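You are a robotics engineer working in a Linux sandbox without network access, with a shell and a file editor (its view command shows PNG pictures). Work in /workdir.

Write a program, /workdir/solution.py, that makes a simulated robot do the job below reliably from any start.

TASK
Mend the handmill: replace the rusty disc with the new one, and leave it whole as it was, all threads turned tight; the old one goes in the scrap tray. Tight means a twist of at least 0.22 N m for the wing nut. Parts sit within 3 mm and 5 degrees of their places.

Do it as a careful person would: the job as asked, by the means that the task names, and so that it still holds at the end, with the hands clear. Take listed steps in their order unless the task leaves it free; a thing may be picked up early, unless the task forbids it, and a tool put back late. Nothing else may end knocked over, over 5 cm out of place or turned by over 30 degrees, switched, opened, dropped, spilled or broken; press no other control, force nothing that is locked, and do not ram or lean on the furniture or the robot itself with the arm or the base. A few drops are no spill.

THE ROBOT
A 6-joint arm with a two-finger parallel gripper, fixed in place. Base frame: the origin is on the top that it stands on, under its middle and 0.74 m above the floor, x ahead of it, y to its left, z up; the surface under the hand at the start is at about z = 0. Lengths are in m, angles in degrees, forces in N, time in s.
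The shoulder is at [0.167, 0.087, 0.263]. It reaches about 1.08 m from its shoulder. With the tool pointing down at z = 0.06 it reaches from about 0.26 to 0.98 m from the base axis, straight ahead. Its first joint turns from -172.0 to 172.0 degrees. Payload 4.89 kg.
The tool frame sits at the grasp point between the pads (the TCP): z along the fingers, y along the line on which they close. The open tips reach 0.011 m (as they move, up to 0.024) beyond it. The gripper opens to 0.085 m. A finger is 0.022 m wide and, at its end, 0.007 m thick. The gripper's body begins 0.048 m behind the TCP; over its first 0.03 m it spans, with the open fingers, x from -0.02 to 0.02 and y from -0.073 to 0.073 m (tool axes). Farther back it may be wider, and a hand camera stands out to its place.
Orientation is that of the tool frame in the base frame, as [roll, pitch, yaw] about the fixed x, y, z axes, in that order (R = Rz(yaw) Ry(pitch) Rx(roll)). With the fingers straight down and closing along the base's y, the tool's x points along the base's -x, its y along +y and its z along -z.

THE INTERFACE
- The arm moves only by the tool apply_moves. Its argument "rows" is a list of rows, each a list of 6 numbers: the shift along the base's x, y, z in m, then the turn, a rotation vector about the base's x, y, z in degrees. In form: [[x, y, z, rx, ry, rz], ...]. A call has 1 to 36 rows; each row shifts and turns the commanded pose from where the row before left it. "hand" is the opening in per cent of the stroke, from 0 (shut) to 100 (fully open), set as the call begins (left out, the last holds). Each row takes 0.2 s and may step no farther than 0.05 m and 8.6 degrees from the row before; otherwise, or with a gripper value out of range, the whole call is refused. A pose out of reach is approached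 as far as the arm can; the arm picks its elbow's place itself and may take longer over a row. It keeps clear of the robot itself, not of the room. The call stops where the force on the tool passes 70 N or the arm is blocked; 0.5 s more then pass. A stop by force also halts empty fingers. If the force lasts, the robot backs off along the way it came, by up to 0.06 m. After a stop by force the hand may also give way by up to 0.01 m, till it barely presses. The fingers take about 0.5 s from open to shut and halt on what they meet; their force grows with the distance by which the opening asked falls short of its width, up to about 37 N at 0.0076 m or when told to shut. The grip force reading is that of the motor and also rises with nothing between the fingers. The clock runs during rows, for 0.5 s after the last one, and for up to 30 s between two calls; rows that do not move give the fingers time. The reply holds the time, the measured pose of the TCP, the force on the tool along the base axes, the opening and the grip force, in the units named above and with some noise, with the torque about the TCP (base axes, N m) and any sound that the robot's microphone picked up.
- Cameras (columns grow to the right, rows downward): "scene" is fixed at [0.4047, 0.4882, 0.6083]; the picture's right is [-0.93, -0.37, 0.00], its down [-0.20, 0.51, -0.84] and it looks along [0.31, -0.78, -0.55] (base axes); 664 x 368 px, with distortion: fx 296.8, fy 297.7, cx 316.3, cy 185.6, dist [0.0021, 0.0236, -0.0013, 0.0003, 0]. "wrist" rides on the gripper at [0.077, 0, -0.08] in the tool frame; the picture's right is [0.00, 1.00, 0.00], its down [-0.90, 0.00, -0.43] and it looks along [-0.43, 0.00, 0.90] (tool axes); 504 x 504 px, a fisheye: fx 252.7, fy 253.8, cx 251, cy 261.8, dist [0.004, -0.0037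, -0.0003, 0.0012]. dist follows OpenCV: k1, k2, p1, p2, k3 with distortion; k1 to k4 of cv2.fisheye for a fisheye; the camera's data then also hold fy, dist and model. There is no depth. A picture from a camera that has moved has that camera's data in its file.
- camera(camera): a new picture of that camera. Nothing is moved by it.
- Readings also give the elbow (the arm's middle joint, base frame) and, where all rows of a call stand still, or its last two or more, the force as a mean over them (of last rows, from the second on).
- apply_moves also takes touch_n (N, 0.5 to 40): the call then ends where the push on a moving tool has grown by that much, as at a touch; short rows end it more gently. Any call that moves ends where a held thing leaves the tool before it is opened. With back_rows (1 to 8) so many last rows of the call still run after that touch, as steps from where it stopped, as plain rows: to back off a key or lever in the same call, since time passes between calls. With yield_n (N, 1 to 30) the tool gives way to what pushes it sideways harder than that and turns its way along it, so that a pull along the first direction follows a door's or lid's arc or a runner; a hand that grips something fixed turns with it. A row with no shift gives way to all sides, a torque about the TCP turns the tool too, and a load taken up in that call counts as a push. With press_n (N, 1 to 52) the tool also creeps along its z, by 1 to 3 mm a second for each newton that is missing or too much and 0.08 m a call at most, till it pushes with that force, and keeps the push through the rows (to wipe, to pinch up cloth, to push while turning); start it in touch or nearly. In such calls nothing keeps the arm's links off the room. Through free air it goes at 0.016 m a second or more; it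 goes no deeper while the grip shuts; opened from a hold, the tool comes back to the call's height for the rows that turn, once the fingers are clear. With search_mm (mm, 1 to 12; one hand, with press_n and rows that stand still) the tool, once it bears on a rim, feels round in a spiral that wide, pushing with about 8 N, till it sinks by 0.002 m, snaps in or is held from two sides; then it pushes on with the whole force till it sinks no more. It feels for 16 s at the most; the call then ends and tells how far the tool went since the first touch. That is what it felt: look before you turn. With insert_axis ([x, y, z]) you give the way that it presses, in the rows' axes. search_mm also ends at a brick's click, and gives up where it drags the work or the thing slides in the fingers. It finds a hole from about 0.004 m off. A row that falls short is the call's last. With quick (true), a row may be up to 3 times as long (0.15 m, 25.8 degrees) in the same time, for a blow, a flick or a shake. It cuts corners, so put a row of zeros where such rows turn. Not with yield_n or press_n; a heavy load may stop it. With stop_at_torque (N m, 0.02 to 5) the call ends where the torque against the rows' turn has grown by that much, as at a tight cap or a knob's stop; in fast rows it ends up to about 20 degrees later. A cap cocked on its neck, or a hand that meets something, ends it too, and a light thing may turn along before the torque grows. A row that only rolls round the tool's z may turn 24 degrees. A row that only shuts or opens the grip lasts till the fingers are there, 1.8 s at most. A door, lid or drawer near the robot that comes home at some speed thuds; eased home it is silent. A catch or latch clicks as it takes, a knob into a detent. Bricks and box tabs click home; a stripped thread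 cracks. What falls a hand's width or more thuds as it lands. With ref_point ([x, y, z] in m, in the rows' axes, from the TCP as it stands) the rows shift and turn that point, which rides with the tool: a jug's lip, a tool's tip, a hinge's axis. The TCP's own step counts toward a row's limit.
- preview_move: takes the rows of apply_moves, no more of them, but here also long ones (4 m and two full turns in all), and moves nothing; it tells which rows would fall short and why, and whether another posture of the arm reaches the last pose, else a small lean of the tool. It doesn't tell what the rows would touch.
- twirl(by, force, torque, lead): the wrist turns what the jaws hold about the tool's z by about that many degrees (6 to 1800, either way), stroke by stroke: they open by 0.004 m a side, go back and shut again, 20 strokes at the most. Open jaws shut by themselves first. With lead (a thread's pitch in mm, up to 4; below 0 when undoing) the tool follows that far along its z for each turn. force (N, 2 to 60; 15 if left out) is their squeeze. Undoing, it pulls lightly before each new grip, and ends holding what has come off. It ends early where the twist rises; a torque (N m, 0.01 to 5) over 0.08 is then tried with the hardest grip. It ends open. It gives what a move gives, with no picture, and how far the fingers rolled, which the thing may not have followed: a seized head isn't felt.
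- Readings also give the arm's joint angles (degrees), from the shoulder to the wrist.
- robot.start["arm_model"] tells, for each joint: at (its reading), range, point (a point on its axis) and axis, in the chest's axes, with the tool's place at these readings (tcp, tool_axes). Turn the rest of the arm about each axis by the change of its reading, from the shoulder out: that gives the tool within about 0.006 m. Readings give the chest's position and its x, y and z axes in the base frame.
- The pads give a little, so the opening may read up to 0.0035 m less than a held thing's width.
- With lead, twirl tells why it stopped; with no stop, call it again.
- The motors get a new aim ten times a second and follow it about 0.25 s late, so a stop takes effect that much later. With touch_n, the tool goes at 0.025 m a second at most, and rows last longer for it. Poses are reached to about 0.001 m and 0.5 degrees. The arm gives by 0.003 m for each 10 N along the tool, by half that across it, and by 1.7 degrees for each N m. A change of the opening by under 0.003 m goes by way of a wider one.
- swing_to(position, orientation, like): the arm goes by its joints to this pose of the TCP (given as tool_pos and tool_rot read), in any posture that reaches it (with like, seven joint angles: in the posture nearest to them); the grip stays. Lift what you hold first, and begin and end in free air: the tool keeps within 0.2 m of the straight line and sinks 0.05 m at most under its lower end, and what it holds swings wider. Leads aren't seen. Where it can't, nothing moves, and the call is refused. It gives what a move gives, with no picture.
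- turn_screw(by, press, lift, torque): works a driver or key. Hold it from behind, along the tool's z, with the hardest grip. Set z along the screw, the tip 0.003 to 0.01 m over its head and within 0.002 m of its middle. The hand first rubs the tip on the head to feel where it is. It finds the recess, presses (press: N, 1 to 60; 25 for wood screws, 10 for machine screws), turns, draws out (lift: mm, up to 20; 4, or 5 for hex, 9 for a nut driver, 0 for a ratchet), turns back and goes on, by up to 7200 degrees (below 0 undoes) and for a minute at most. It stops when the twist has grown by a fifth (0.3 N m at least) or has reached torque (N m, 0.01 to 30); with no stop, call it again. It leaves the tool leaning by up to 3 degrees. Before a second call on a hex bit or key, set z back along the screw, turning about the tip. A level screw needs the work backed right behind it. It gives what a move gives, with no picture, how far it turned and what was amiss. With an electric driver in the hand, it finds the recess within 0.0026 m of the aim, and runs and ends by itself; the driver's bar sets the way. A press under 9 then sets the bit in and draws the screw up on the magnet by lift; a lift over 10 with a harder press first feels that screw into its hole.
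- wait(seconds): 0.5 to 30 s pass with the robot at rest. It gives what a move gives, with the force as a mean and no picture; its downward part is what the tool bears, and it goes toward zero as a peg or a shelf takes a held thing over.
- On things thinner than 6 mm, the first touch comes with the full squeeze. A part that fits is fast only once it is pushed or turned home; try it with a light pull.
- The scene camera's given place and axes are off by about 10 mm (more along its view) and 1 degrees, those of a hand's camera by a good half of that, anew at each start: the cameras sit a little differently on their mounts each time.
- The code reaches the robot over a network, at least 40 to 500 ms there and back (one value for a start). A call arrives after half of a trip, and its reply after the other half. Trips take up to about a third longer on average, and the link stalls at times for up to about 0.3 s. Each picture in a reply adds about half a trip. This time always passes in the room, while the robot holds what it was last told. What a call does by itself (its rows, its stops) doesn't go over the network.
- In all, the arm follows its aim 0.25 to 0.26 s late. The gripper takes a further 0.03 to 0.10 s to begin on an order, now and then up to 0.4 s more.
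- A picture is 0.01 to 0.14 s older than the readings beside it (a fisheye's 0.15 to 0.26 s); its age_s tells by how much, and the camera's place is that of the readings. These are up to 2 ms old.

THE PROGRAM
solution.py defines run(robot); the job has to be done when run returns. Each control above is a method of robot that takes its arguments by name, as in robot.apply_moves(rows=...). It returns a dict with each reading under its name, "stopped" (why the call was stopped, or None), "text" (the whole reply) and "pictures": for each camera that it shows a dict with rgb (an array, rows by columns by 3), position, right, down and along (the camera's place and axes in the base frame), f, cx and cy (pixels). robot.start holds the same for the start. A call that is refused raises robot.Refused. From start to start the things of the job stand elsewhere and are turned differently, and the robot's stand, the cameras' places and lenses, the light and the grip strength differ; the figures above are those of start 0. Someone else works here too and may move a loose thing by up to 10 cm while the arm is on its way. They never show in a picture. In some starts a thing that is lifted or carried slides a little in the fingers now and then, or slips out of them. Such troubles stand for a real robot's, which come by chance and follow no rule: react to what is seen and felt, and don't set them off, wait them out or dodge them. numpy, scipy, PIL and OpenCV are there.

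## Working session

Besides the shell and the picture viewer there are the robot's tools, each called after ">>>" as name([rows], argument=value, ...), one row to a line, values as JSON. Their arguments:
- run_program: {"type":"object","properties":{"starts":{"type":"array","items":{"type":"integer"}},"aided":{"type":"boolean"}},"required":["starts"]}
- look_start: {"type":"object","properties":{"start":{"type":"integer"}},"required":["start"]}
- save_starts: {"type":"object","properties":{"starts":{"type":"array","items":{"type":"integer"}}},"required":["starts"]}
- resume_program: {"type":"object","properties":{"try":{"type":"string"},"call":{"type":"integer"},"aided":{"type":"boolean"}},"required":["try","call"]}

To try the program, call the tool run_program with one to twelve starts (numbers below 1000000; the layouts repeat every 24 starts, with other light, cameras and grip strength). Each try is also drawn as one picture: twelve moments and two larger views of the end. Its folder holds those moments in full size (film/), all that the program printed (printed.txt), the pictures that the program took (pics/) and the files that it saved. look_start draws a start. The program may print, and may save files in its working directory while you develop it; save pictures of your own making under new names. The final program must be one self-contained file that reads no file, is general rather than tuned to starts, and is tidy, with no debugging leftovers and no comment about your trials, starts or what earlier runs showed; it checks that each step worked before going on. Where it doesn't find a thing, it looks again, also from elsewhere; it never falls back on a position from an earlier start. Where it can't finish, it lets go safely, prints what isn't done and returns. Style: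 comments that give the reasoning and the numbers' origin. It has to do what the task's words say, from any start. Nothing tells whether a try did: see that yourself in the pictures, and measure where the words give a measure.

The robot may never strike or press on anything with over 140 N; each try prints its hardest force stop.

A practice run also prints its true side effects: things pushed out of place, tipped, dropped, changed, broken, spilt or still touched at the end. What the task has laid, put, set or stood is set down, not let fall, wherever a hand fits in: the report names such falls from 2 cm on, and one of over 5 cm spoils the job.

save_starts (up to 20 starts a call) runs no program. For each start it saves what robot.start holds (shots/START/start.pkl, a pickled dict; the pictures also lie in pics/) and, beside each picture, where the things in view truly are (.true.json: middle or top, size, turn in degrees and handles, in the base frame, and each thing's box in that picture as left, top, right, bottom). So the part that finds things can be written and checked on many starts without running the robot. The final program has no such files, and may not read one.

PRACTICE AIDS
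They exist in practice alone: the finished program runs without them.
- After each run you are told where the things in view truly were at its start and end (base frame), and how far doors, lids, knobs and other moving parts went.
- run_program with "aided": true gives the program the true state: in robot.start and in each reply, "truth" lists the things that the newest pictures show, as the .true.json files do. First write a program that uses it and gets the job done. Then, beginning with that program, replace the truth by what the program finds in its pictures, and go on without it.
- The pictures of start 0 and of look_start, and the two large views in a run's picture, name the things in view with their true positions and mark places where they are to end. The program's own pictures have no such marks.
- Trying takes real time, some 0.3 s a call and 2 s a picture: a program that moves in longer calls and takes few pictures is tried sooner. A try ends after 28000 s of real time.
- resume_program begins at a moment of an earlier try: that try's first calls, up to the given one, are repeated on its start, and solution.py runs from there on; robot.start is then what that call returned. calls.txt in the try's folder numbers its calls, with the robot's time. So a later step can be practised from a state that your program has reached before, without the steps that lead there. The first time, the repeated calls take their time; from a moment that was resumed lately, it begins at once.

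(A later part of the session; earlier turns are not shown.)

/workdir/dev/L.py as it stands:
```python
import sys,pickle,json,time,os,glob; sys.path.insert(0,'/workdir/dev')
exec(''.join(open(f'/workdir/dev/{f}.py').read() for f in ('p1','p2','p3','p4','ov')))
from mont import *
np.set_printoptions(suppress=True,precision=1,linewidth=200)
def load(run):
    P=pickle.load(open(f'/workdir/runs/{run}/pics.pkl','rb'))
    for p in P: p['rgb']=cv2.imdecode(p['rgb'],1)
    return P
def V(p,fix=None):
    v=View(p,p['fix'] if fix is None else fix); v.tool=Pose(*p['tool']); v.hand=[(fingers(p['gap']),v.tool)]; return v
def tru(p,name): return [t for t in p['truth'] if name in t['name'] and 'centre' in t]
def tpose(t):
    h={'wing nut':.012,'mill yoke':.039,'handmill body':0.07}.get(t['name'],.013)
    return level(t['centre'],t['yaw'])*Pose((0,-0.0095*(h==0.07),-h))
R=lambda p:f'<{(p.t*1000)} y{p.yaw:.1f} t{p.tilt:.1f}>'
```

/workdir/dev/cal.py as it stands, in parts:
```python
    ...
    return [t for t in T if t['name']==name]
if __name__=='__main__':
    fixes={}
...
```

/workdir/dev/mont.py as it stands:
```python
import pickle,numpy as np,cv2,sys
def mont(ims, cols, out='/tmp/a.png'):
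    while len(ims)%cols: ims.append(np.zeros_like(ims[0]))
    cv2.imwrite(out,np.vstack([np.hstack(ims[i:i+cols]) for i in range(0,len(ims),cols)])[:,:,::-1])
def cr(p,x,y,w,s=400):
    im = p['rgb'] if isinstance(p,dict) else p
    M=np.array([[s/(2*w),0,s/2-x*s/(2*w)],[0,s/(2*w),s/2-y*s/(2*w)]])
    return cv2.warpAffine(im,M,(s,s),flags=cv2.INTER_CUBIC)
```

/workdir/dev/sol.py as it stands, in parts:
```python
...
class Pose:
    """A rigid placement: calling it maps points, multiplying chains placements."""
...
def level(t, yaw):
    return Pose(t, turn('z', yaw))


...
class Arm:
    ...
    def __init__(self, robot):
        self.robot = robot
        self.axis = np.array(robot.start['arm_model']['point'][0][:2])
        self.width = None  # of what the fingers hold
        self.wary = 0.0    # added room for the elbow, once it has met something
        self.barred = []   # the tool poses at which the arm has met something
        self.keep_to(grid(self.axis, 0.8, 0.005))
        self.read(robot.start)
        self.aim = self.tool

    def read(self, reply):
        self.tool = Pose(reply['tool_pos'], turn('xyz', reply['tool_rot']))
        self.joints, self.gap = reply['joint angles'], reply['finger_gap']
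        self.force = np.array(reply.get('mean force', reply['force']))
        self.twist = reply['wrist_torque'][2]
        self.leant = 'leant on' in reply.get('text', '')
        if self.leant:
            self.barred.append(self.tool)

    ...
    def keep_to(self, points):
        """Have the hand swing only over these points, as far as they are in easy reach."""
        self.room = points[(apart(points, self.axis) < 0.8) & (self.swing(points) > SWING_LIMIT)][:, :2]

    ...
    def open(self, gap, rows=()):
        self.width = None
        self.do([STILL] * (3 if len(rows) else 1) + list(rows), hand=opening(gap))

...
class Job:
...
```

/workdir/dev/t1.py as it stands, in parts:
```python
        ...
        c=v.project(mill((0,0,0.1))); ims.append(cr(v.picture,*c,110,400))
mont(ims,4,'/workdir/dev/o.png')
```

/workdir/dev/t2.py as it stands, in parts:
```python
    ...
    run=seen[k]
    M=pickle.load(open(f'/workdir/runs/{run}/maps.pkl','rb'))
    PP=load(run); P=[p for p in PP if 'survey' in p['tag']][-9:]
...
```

```bash
cd /workdir; for s in 13015 13019 13017 13012 13009; do echo "== $s"; awk '/DROPPED/{f=1} f' runs/069_start$s/log.txt | grep "DROPPED\|lose:\|locate:\|locate RAISED\|nut_on\|close_on:\|set_down:\|leant" | cut -c1-170 | head -24; done
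```

```text
== 13015
DROPPED wing nut in unscrew row 2/5 at [ 433.6 -110.1  173.4]
163s lose: wing nut [([0.377, -0.171, 0.027], -75.0, 113), ([0.533, -0.191, 0.14], -39.0, 0)]
195s locate: wing nut <532.5 -189.8 128.6 y141.2 t0.0> err [-0.5  1.2  0.6] yaw 0.2 truetilt 0
  #119 204s unscrew.nut_on.look_at.travel n2 dz23.4 rz0  -> [ 587.1 -237.4  225.1] j-30.5 F[ 0.  -0.1  0.2] T[0.0, 0.04, 0.02] g60.3/0 
  #122 205s unscrew.nut_on.look_at.travel n3 dz-0.0 rz-3  -> [ 579.8 -181.2  224.8] j-23.5 F[ 0.5  0.4 -0.1] T[-0.03, -0.01, -0.02] g60.3/0 
  #125 210s unscrew.nut_on.look_at.travel n3 dz0.0 rz3  -> [ 539.5 -198.5  225.6] j-30.6 F[ 0.1 -0.7 -0.9] T[0.0, 0.0, 0.0] g60.3/0 
  #128 212s unscrew.nut_on.look_at.travel n3 dz-0.2 rz-3  -> [ 533.1 -137.   225.4] j-22.8 F[-0.4  0.9  0.1] T[0.03, 0.02, -0.04] g60.3/0 
  #131 215s unscrew.nut_on.look_at.travel n3 dz-0.1 rz-8  -> [ 503.4 -191.8  225.2] j-21.8 F[ 0.2 -0.5  0. ] T[-0.01, -0.02, 0.04] g60.3/0 
  #134 217s unscrew.nut_on.look_at.travel n4 dz-0.1 rz-0  -> [ 477.4 -268.1  224.9] j-30.7 F[-0.4  0.   0.5] T[-0.02, 0.0, -0.02] g60.3/0 
217s nut_on: <532.2 -190.2 129.1 y141.2 t0.0> err [-0.8  0.8  1.1] yaw 0.2 truetilt 0
347s set_down: wing nut True
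  #196 355s unscrew.nut_on.look_at.travel n3 dz4.8 rz-0  -> [ 473.8 -151.   226.5] j-150.8 F[-0.7  0.7  0.3] T[-0.03, 0.01, -0.05] g58.1/0 
  #199 357s unscrew.nut_on.look_at.travel n3 dz-0.4 rz-2  -> [ 533.9 -134.9  225.1] j-142.1 F[-0.1 -0.6 -0.1] T[0.02, 0.02, 0.02] g58.1/0 
  #202 361s unscrew.nut_on.look_at.travel n3 dz-0.0 rz3  -> [495.7 -79.5 223.2] j-141.1 F[0.  0.7 0.2] T[-0.02, -0.01, 0.02] g58.1/0 
  #205 363s unscrew.nut_on.look_at.travel n4 dz0.4 rz0  -> [ 423.9 -110.8  224.3] j-150.7 F[-0.1 -0.3 -0.5] T[-0.01, 0.01, 0.0] g58.1/0 
  #208 367s unscrew.nut_on.look_at.travel n3 dz0.2 rz-11  -> [ 460.5 -145.3  225.3] j-140.6 F[ 0.2  0.5 -0.1] T[-0.01, 0.01, 0.03] g58.1/0 
  #211 369s unscrew.nut_on.look_at.travel n4 dz-0.1 rz0  -> [ 379.9 -161.6  225.7] j-151.2 F[ 0.   0.1 -1.4] T[0.01, 0.0, -0.02] g58.1/0 
  #214 373s unscrew.nut_on.look_at.travel n5 dz-0.2 rz21  -> [466.4 -59.2 226.6] j-150.5 F[-0.2  0.1  0.9] T[0.0, 0.02, 0.01] g58.1/0 
  #217 374s unscrew.nut_on.look_at.travel n3 dz-0.4 rz0  -> [508.5  -5.6 225.9] j-141.8 F[0.1 0.9 0. ] T[0.03, 0.0, 0.0] g58.1/0 
374s nut_on: None 
  #226 382s unscrew.nut_on.look_at.travel n3 dz5.1 rz-0  -> [ 472.4 -148.9  224. ] j-150.5 F[ 0.3 -0.3 -0.2] T[-0.04, 0.02, -0.01] g58.1/0 
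  #229 384s unscrew.nut_on.look_at.travel n3 dz0.3 rz-2  -> [ 535.5 -133.7  224.3] j-141.9 F[-0.4 -0.8 -1.2] T[0.01, 0.0, 0.03] g58.1/0 
  #232 388s unscrew.nut_on.look_at.travel n3 dz0.2 rz3  -> [495.7 -77.9 223.8] j-140.7 F[ 0.2 -0.7  0.3] T[-0.03, -0.03, 0.02] g58.1/0 
  #235 390s unscrew.nut_on.look_at.travel n4 dz0.3 rz-0  -> [ 422.5 -111.8  223.8] j-150.7 F[-0.5 -0.4  0.8] T[-0.03, 0.0, -0.01] g58.1/0 
== 13019
DROPPED wing nut in unscrew row 2/5 at [356.  172.6 172.8]
208s lose: wing nut [([0.337, 0.033, 0.008], -129.0, 90), ([0.47, 0.23, 0.14], 27.0, 0)]
242s locate: wing nut <469.9 229.4 128.2 y-152.4 t0.0> err [-0.1 -0.6  0.2] yaw 0.6 truetilt 0
  #114 247s unscrew.nut_on.look_at.travel n2 dz23.7 rz0  -> [458.7 300.4 225.3] j-111.3 F[ 1.  -0.4  0.4] T[0.01, 0.01, 0.05] g60.5/0 
  #117 250s unscrew.nut_on.look_at.travel n4 dz-0.1 rz0  -> [400.7 246.1 225.5] j-115.5 F[-0.2 -0.2 -0.8] T[0.0, 0.0, 0.01] g60.5/0 
  #120 256s unscrew.nut_on.look_at.travel n2 dz-0.1 rz2  -> [385.4 261.8 225.6] j-114.6 F[ 0.5 -0.2  1.1] T[-0.01, 0.01, 0.01] g60.5/0 
  #123 259s unscrew.nut_on.look_at.travel n2 dz-0.2 rz-4  -> [403.5 271.6 225.6] j-110.4 F[-0.4  0.4 -1. ] T[0.0, 0.01, 0.01] g60.5/0 
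  #126 265s unscrew.nut_on.look_at.travel n4 dz-0.2 rz-11  -> [453.5 201.4 225. ] j-110.3 F[-0.2 -0.7  0.8] T[-0.01, 0.0, 0.02] g60.5/0 
  #129 267s unscrew.nut_on.look_at.travel n2 dz0.0 rz2  -> [435.4 182.2 225.5] j-114.7 F[-0.4  0.8  0.1] T[0.01, 0.01, 0.0] g60.5/0 
267s nut_on: <469.7 227.4 130.8 y26.9 t0.0> err [-0.3 -2.6  2.8] yaw -0.1 truetilt 0
DROPPED wing nut in park.set_down.travel row 20/23 at [590.2  31.5 101.5]
415s lose: wing nut [([0.337, 0.033, 0.008], -129.0, 90), ([0.556, 0.071, 0.007], 28.0, 113)]
452s locate: wing nut <561.3 60.7 9.3 y-150.7 t105.6> err [-0.4 -0.2 -0.9] yaw 1.3 truetilt 113
461s close_on: wing nut True
478s set_down: wing nut True
484s locate: wing nut <583.0 20.7 7.2 y139.3 t89.2> err [-0.1 -0.2 -0.6] yaw 0.3 truetilt 90
503s close_on: wing nut False
510s locate: wing nut <584.4 21.8 9.3 y135.6 t97.4> err [-0.3 -0.7  0.7] yaw 2.6 truetilt 113
521s close_on: wing nut True
534s set_down: wing nut True
540s locate: wing nut <582.3 25.0 8.6 y134.6 t96.7> err [-1.3  0.4  0.2] yaw -3.4 truetilt 113
552s close_on: wing nut True
572s set_down: wing nut True
579s locate: wing nut <592.9 32.9 0.7 y-82.1 t0.0> err [-0.1 -0.1  0.7] yaw -0.1 truetilt 0
== 13017
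DROPPED wing nut in park.set_down.travel row 10/26 at [500.4  47.8 250. ]
298s lose: wing nut [([0.525, 0.207, 0.012], 94.0, 0), ([0.561, 0.142, 0.008], -168.0, 90)]
324s locate: wing nut <524.3 206.7 -0.5 y-86.5 t0.0> err [-0.7 -0.3 -0.5] yaw -0.5 truetilt 0
331s close_on: wing nut True
341s set_down: wing nut True
344s locate: wing nut <424.3 168.0 -1.8 y-99.8 t0.0> err [-0.7  1.  -1.8] yaw 0.2 truetilt 0
356s close_on: wing nut False
363s locate: wing nut <479.9 103.0 0.5 y-112.4 t0.0> err [-0.1  0.   0.5] yaw 0.6 truetilt 0
380s close_on: wing nut True
DROPPED wing nut in take row 1/4 at [480.1 102.9  33. ]
397s set_down: wing nut True
400s locate: wing nut <425.2 166.4 -1.3 y-100.7 t0.0> err [ 1.2 -0.6 -1.3] yaw 0.3 truetilt 0
410s close_on: wing nut True
DROPPED wing nut in take row 1/4 at [426.1 167.5  33.4]
424s set_down: wing nut True
436s close_on: yoke True
DROPPED yoke in take row 1/10 at [442.6 -79.3 169.7]
455s set_down: yoke True
465s close_on: rusty disc True
479s set_down: rusty disc True
485s locate: rusty disc <644.4 -258.5 5.0 y0.0 t0.0> err [1.4 0.5 1. ] yaw 0.0 truetilt 0
497s locate: new disc <284.0 258.2 9.5 y14.9 t0.0> err [ 1.   1.2 -0.5] yaw -0.1 truetilt 0
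504s close_on: new disc True
DROPPED new disc in fit_part.travel row 30/36 at [443.2 -78.4 248.4]
== 13012
DROPPED wing nut in unscrew row 4/5 at [352.5  47.9 181. ]
198s lose: wing nut [([0.398, 0.076, 0.028], -97.0, 90), ([0.445, -0.041, 0.14], -43.0, 0)]
234s locate: wing nut <407.1 76.8 14.7 y-90.5 t90.0> err [ -2.9   0.9 -13.3] yaw 6.5 truetilt 90
253s close_on: wing nut False
368s locate: wing nut <410.8 75.2 27.2 y-92.3 t90.0> err [ 0.8 -0.4 -0.8] yaw 4.7 truetilt 90
383s close_on: wing nut False
422s locate: wing nut <408.3 77.4 16.8 y-88.6 t90.0> err [ -1.7   1.1 -11.2] yaw 8.4 truetilt 90
439s close_on: wing nut False
480s locate: wing nut <406.4 78.5 11.3 y-84.9 t90.0> err [ -3.5   1.5 -16.7] yaw 12.1 truetilt 90
503s close_on: wing nut False
545s locate: wing nut <406.2 76.3 13.5 y-92.0 t84.8> err [ -3.7   0.7 -13.4] yaw 5.0 truetilt 90
564s close_on: wing nut False
677s locate: wing nut <410.9 74.8 31.9 y-94.5 t90.0> err [ 0.9 -0.3  3.9] yaw 2.5 truetilt 90
692s close_on: wing nut False
808s locate RAISED Stuck the wing nut cannot be found
== 13009
DROPPED new disc in fit_part.travel row 1/32 at [297.4 172.2  93.3]
400s lose: new disc [([0.297, 0.171, 0.023], 13.0, 0)]
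412s locate: new disc <296.9 171.8 9.7 y12.9 t0.0> err [-0.1  0.8 -0.3] yaw -0.1 truetilt 0
419s close_on: new disc True
DROPPED new disc in take row 2/4 at [297.7 173.1  60.1]
428s lose: new disc [([0.295, 0.176, 0.023], 12.0, 0)]
439s locate: new disc <294.8 176.3 9.6 y11.7 t0.0> err [-0.2  0.3 -0.4] yaw -0.3 truetilt 0
446s close_on: new disc True
494s locate: yoke <389.3 -310.2 -0.3 y-100.0 t0.0> err [ 0.3  0.8 -0.3] yaw 0.0 truetilt 0
500s close_on: yoke True
DROPPED yoke in take row 7/10 at [ 389.4 -310.2  135.7]
509s lose: yoke [([0.375, -0.318, 0.039], -101.0, 0)]
520s locate: yoke <375.2 -317.0 0.2 y-101.1 t0.0> err [0.2 1.  0.2] yaw -0.1 truetilt 0
527s close_on: yoke True
557s locate: wing nut <437.3 173.2 0.5 y-93.9 t0.0> err [-0.7  0.2  0.5] yaw 0.1 truetilt 0
566s close_on: wing nut True
DROPPED wing nut in screw_on.start_thread.travel row 15/34 at [474.6  58.6 250.4]
578s lose: wing nut [([0.538, 0.061, 0.008], -15.0, 90), ([0.525, 0.218, 0.012], 84.0, 0)]
594s locate: wing nut <539.5 73.0 12.4 y-12.7 t90.0> err [-1.1  0.3  4.4] yaw 2.3 truetilt 90
611s close_on: wing nut False
620s locate: wing nut <532.9 76.9 11.9 y-11.9 t90.0> err [-0.6  0.1  3.9] yaw 1.1 truetilt 90
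637s close_on: wing nut False
648s locate: wing nut <533.1 74.6 10.9 y-12.7 t96.0> err [-0.5 -0.   2.7] yaw 2.3 truetilt 113
662s close_on: wing nut True
```

```bash
cd /workdir/dev; cat > maps.py <<'E'
from L import *
import re
def jobof(run):
    L=open(f'/workdir/runs/{run}/log.txt').read()
    class Rb: start={'arm_model':{'point':[[0.06,0,0]]},'tool_pos':[0.45,0,0.3],'tool_rot':[180,0,180],'joint angles':[0]*7,'finger_gap':.085,'force':[0,0,0],'wrist_torque':[0,0,0]}
    j=Job(Rb); vars(j).update(pickle.load(open(f'/workdir/runs/{run}/maps.pkl','rb')))
    num=r'(-?[\d.]+)'
    m=re.search(rf'tray <{num} {num} {num} y{num} .*?new <{num} {num}',L); v=list(map(float,m.groups()))
    j.tray=level((v[0]/1e3,v[1]/1e3,0),v[3]); j.new.pose=Pose((v[4]/1e3,v[5]/1e3,0.005))
    m=re.findall(rf's locate_mill: <{num} {num} {num} y{num}',L)
    if m: v=list(map(float,m[min(1,len(m)-1)])); j.mill=level((v[0]/1e3,v[1]/1e3,0),v[3])
    j.arm.keep_to(j.map[j.clearance>0.13]); return j
def byLayout():
    R={}
    for d in sorted(glob.glob('/workdir/runs/*/maps.pkl')):
        run=d.split('/')[-2]; 
        try: L=open(d[:-8]+'log.txt').read()
        except: continue
        if 's survey: fix' in L and 's locate_mill: <' in L and 'clearance' in pickle.load(open(d,'rb')): R[int(run.split('start')[1])%24]=run
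    return R
if __name__=='__main__':
    Rn=byLayout(); print(Rn); ims=[]
    for k in sorted(Rn):
        j=jobof(Rn[k]); im=np.dstack([np.clip(j.clearance*900,0,160)+60*(j.clearance>0),np.clip(j.clearance*900,0,160)+60*(j.flat>0.045),90*(j.clearance>0)+j.floor*1e4]).astype('u1').copy()
        px=lambda p:tuple(int(x) for x in (np.array(p)[:2]-j.map[0,0,:2])/0.005)
        cv2.circle(im,px(j.arm.axis),15,(255,0,0),2); cv2.circle(im,px(j.arm.axis),int(0.72/.005),(255,0,0),1)
        cv2.polylines(im,[np.array([px(j.mill((x,y,0))) for x,y in((-.1,-.11),(.1,-.11),(.1,.13),(-.1,.13))])],True,(0,0,255),2)
        cv2.polylines(im,[np.array([px(j.tray((x,y,0))) for x,y in((-.085,-.075),(.085,-.075),(.085,.075),(-.085,.075))])],True,(255,0,255),2)
        im=im[::-1].copy(); cv2.putText(im,str(k),(5,20),0,0.7,(255,255,255),2); ims.append(im)
    mont(ims,6,'/workdir/dev/o.png')
E
python3 maps.py
```

```text
{1: '069_start13009', 10: '069_start13018', 6: '069_start13014', 0: '069_start13008', 3: '069_start13011', 5: '069_start13013', 11: '069_start13019', 14: '058_start9110', 17: '036_start1025', 2: '069_start13010', 22: '058_start9022', 7: '069_start13015', 8: '069_start13016', 13: '049_start4021', 15: '058_start5079', 18: '036_start1026', 19: '047_start5011', 20: '049_start4028', 23: '023_start23', 4: '069_start13012', 9: '069_start13017', 12: '036_start1020', 21: '026_start141'}
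```

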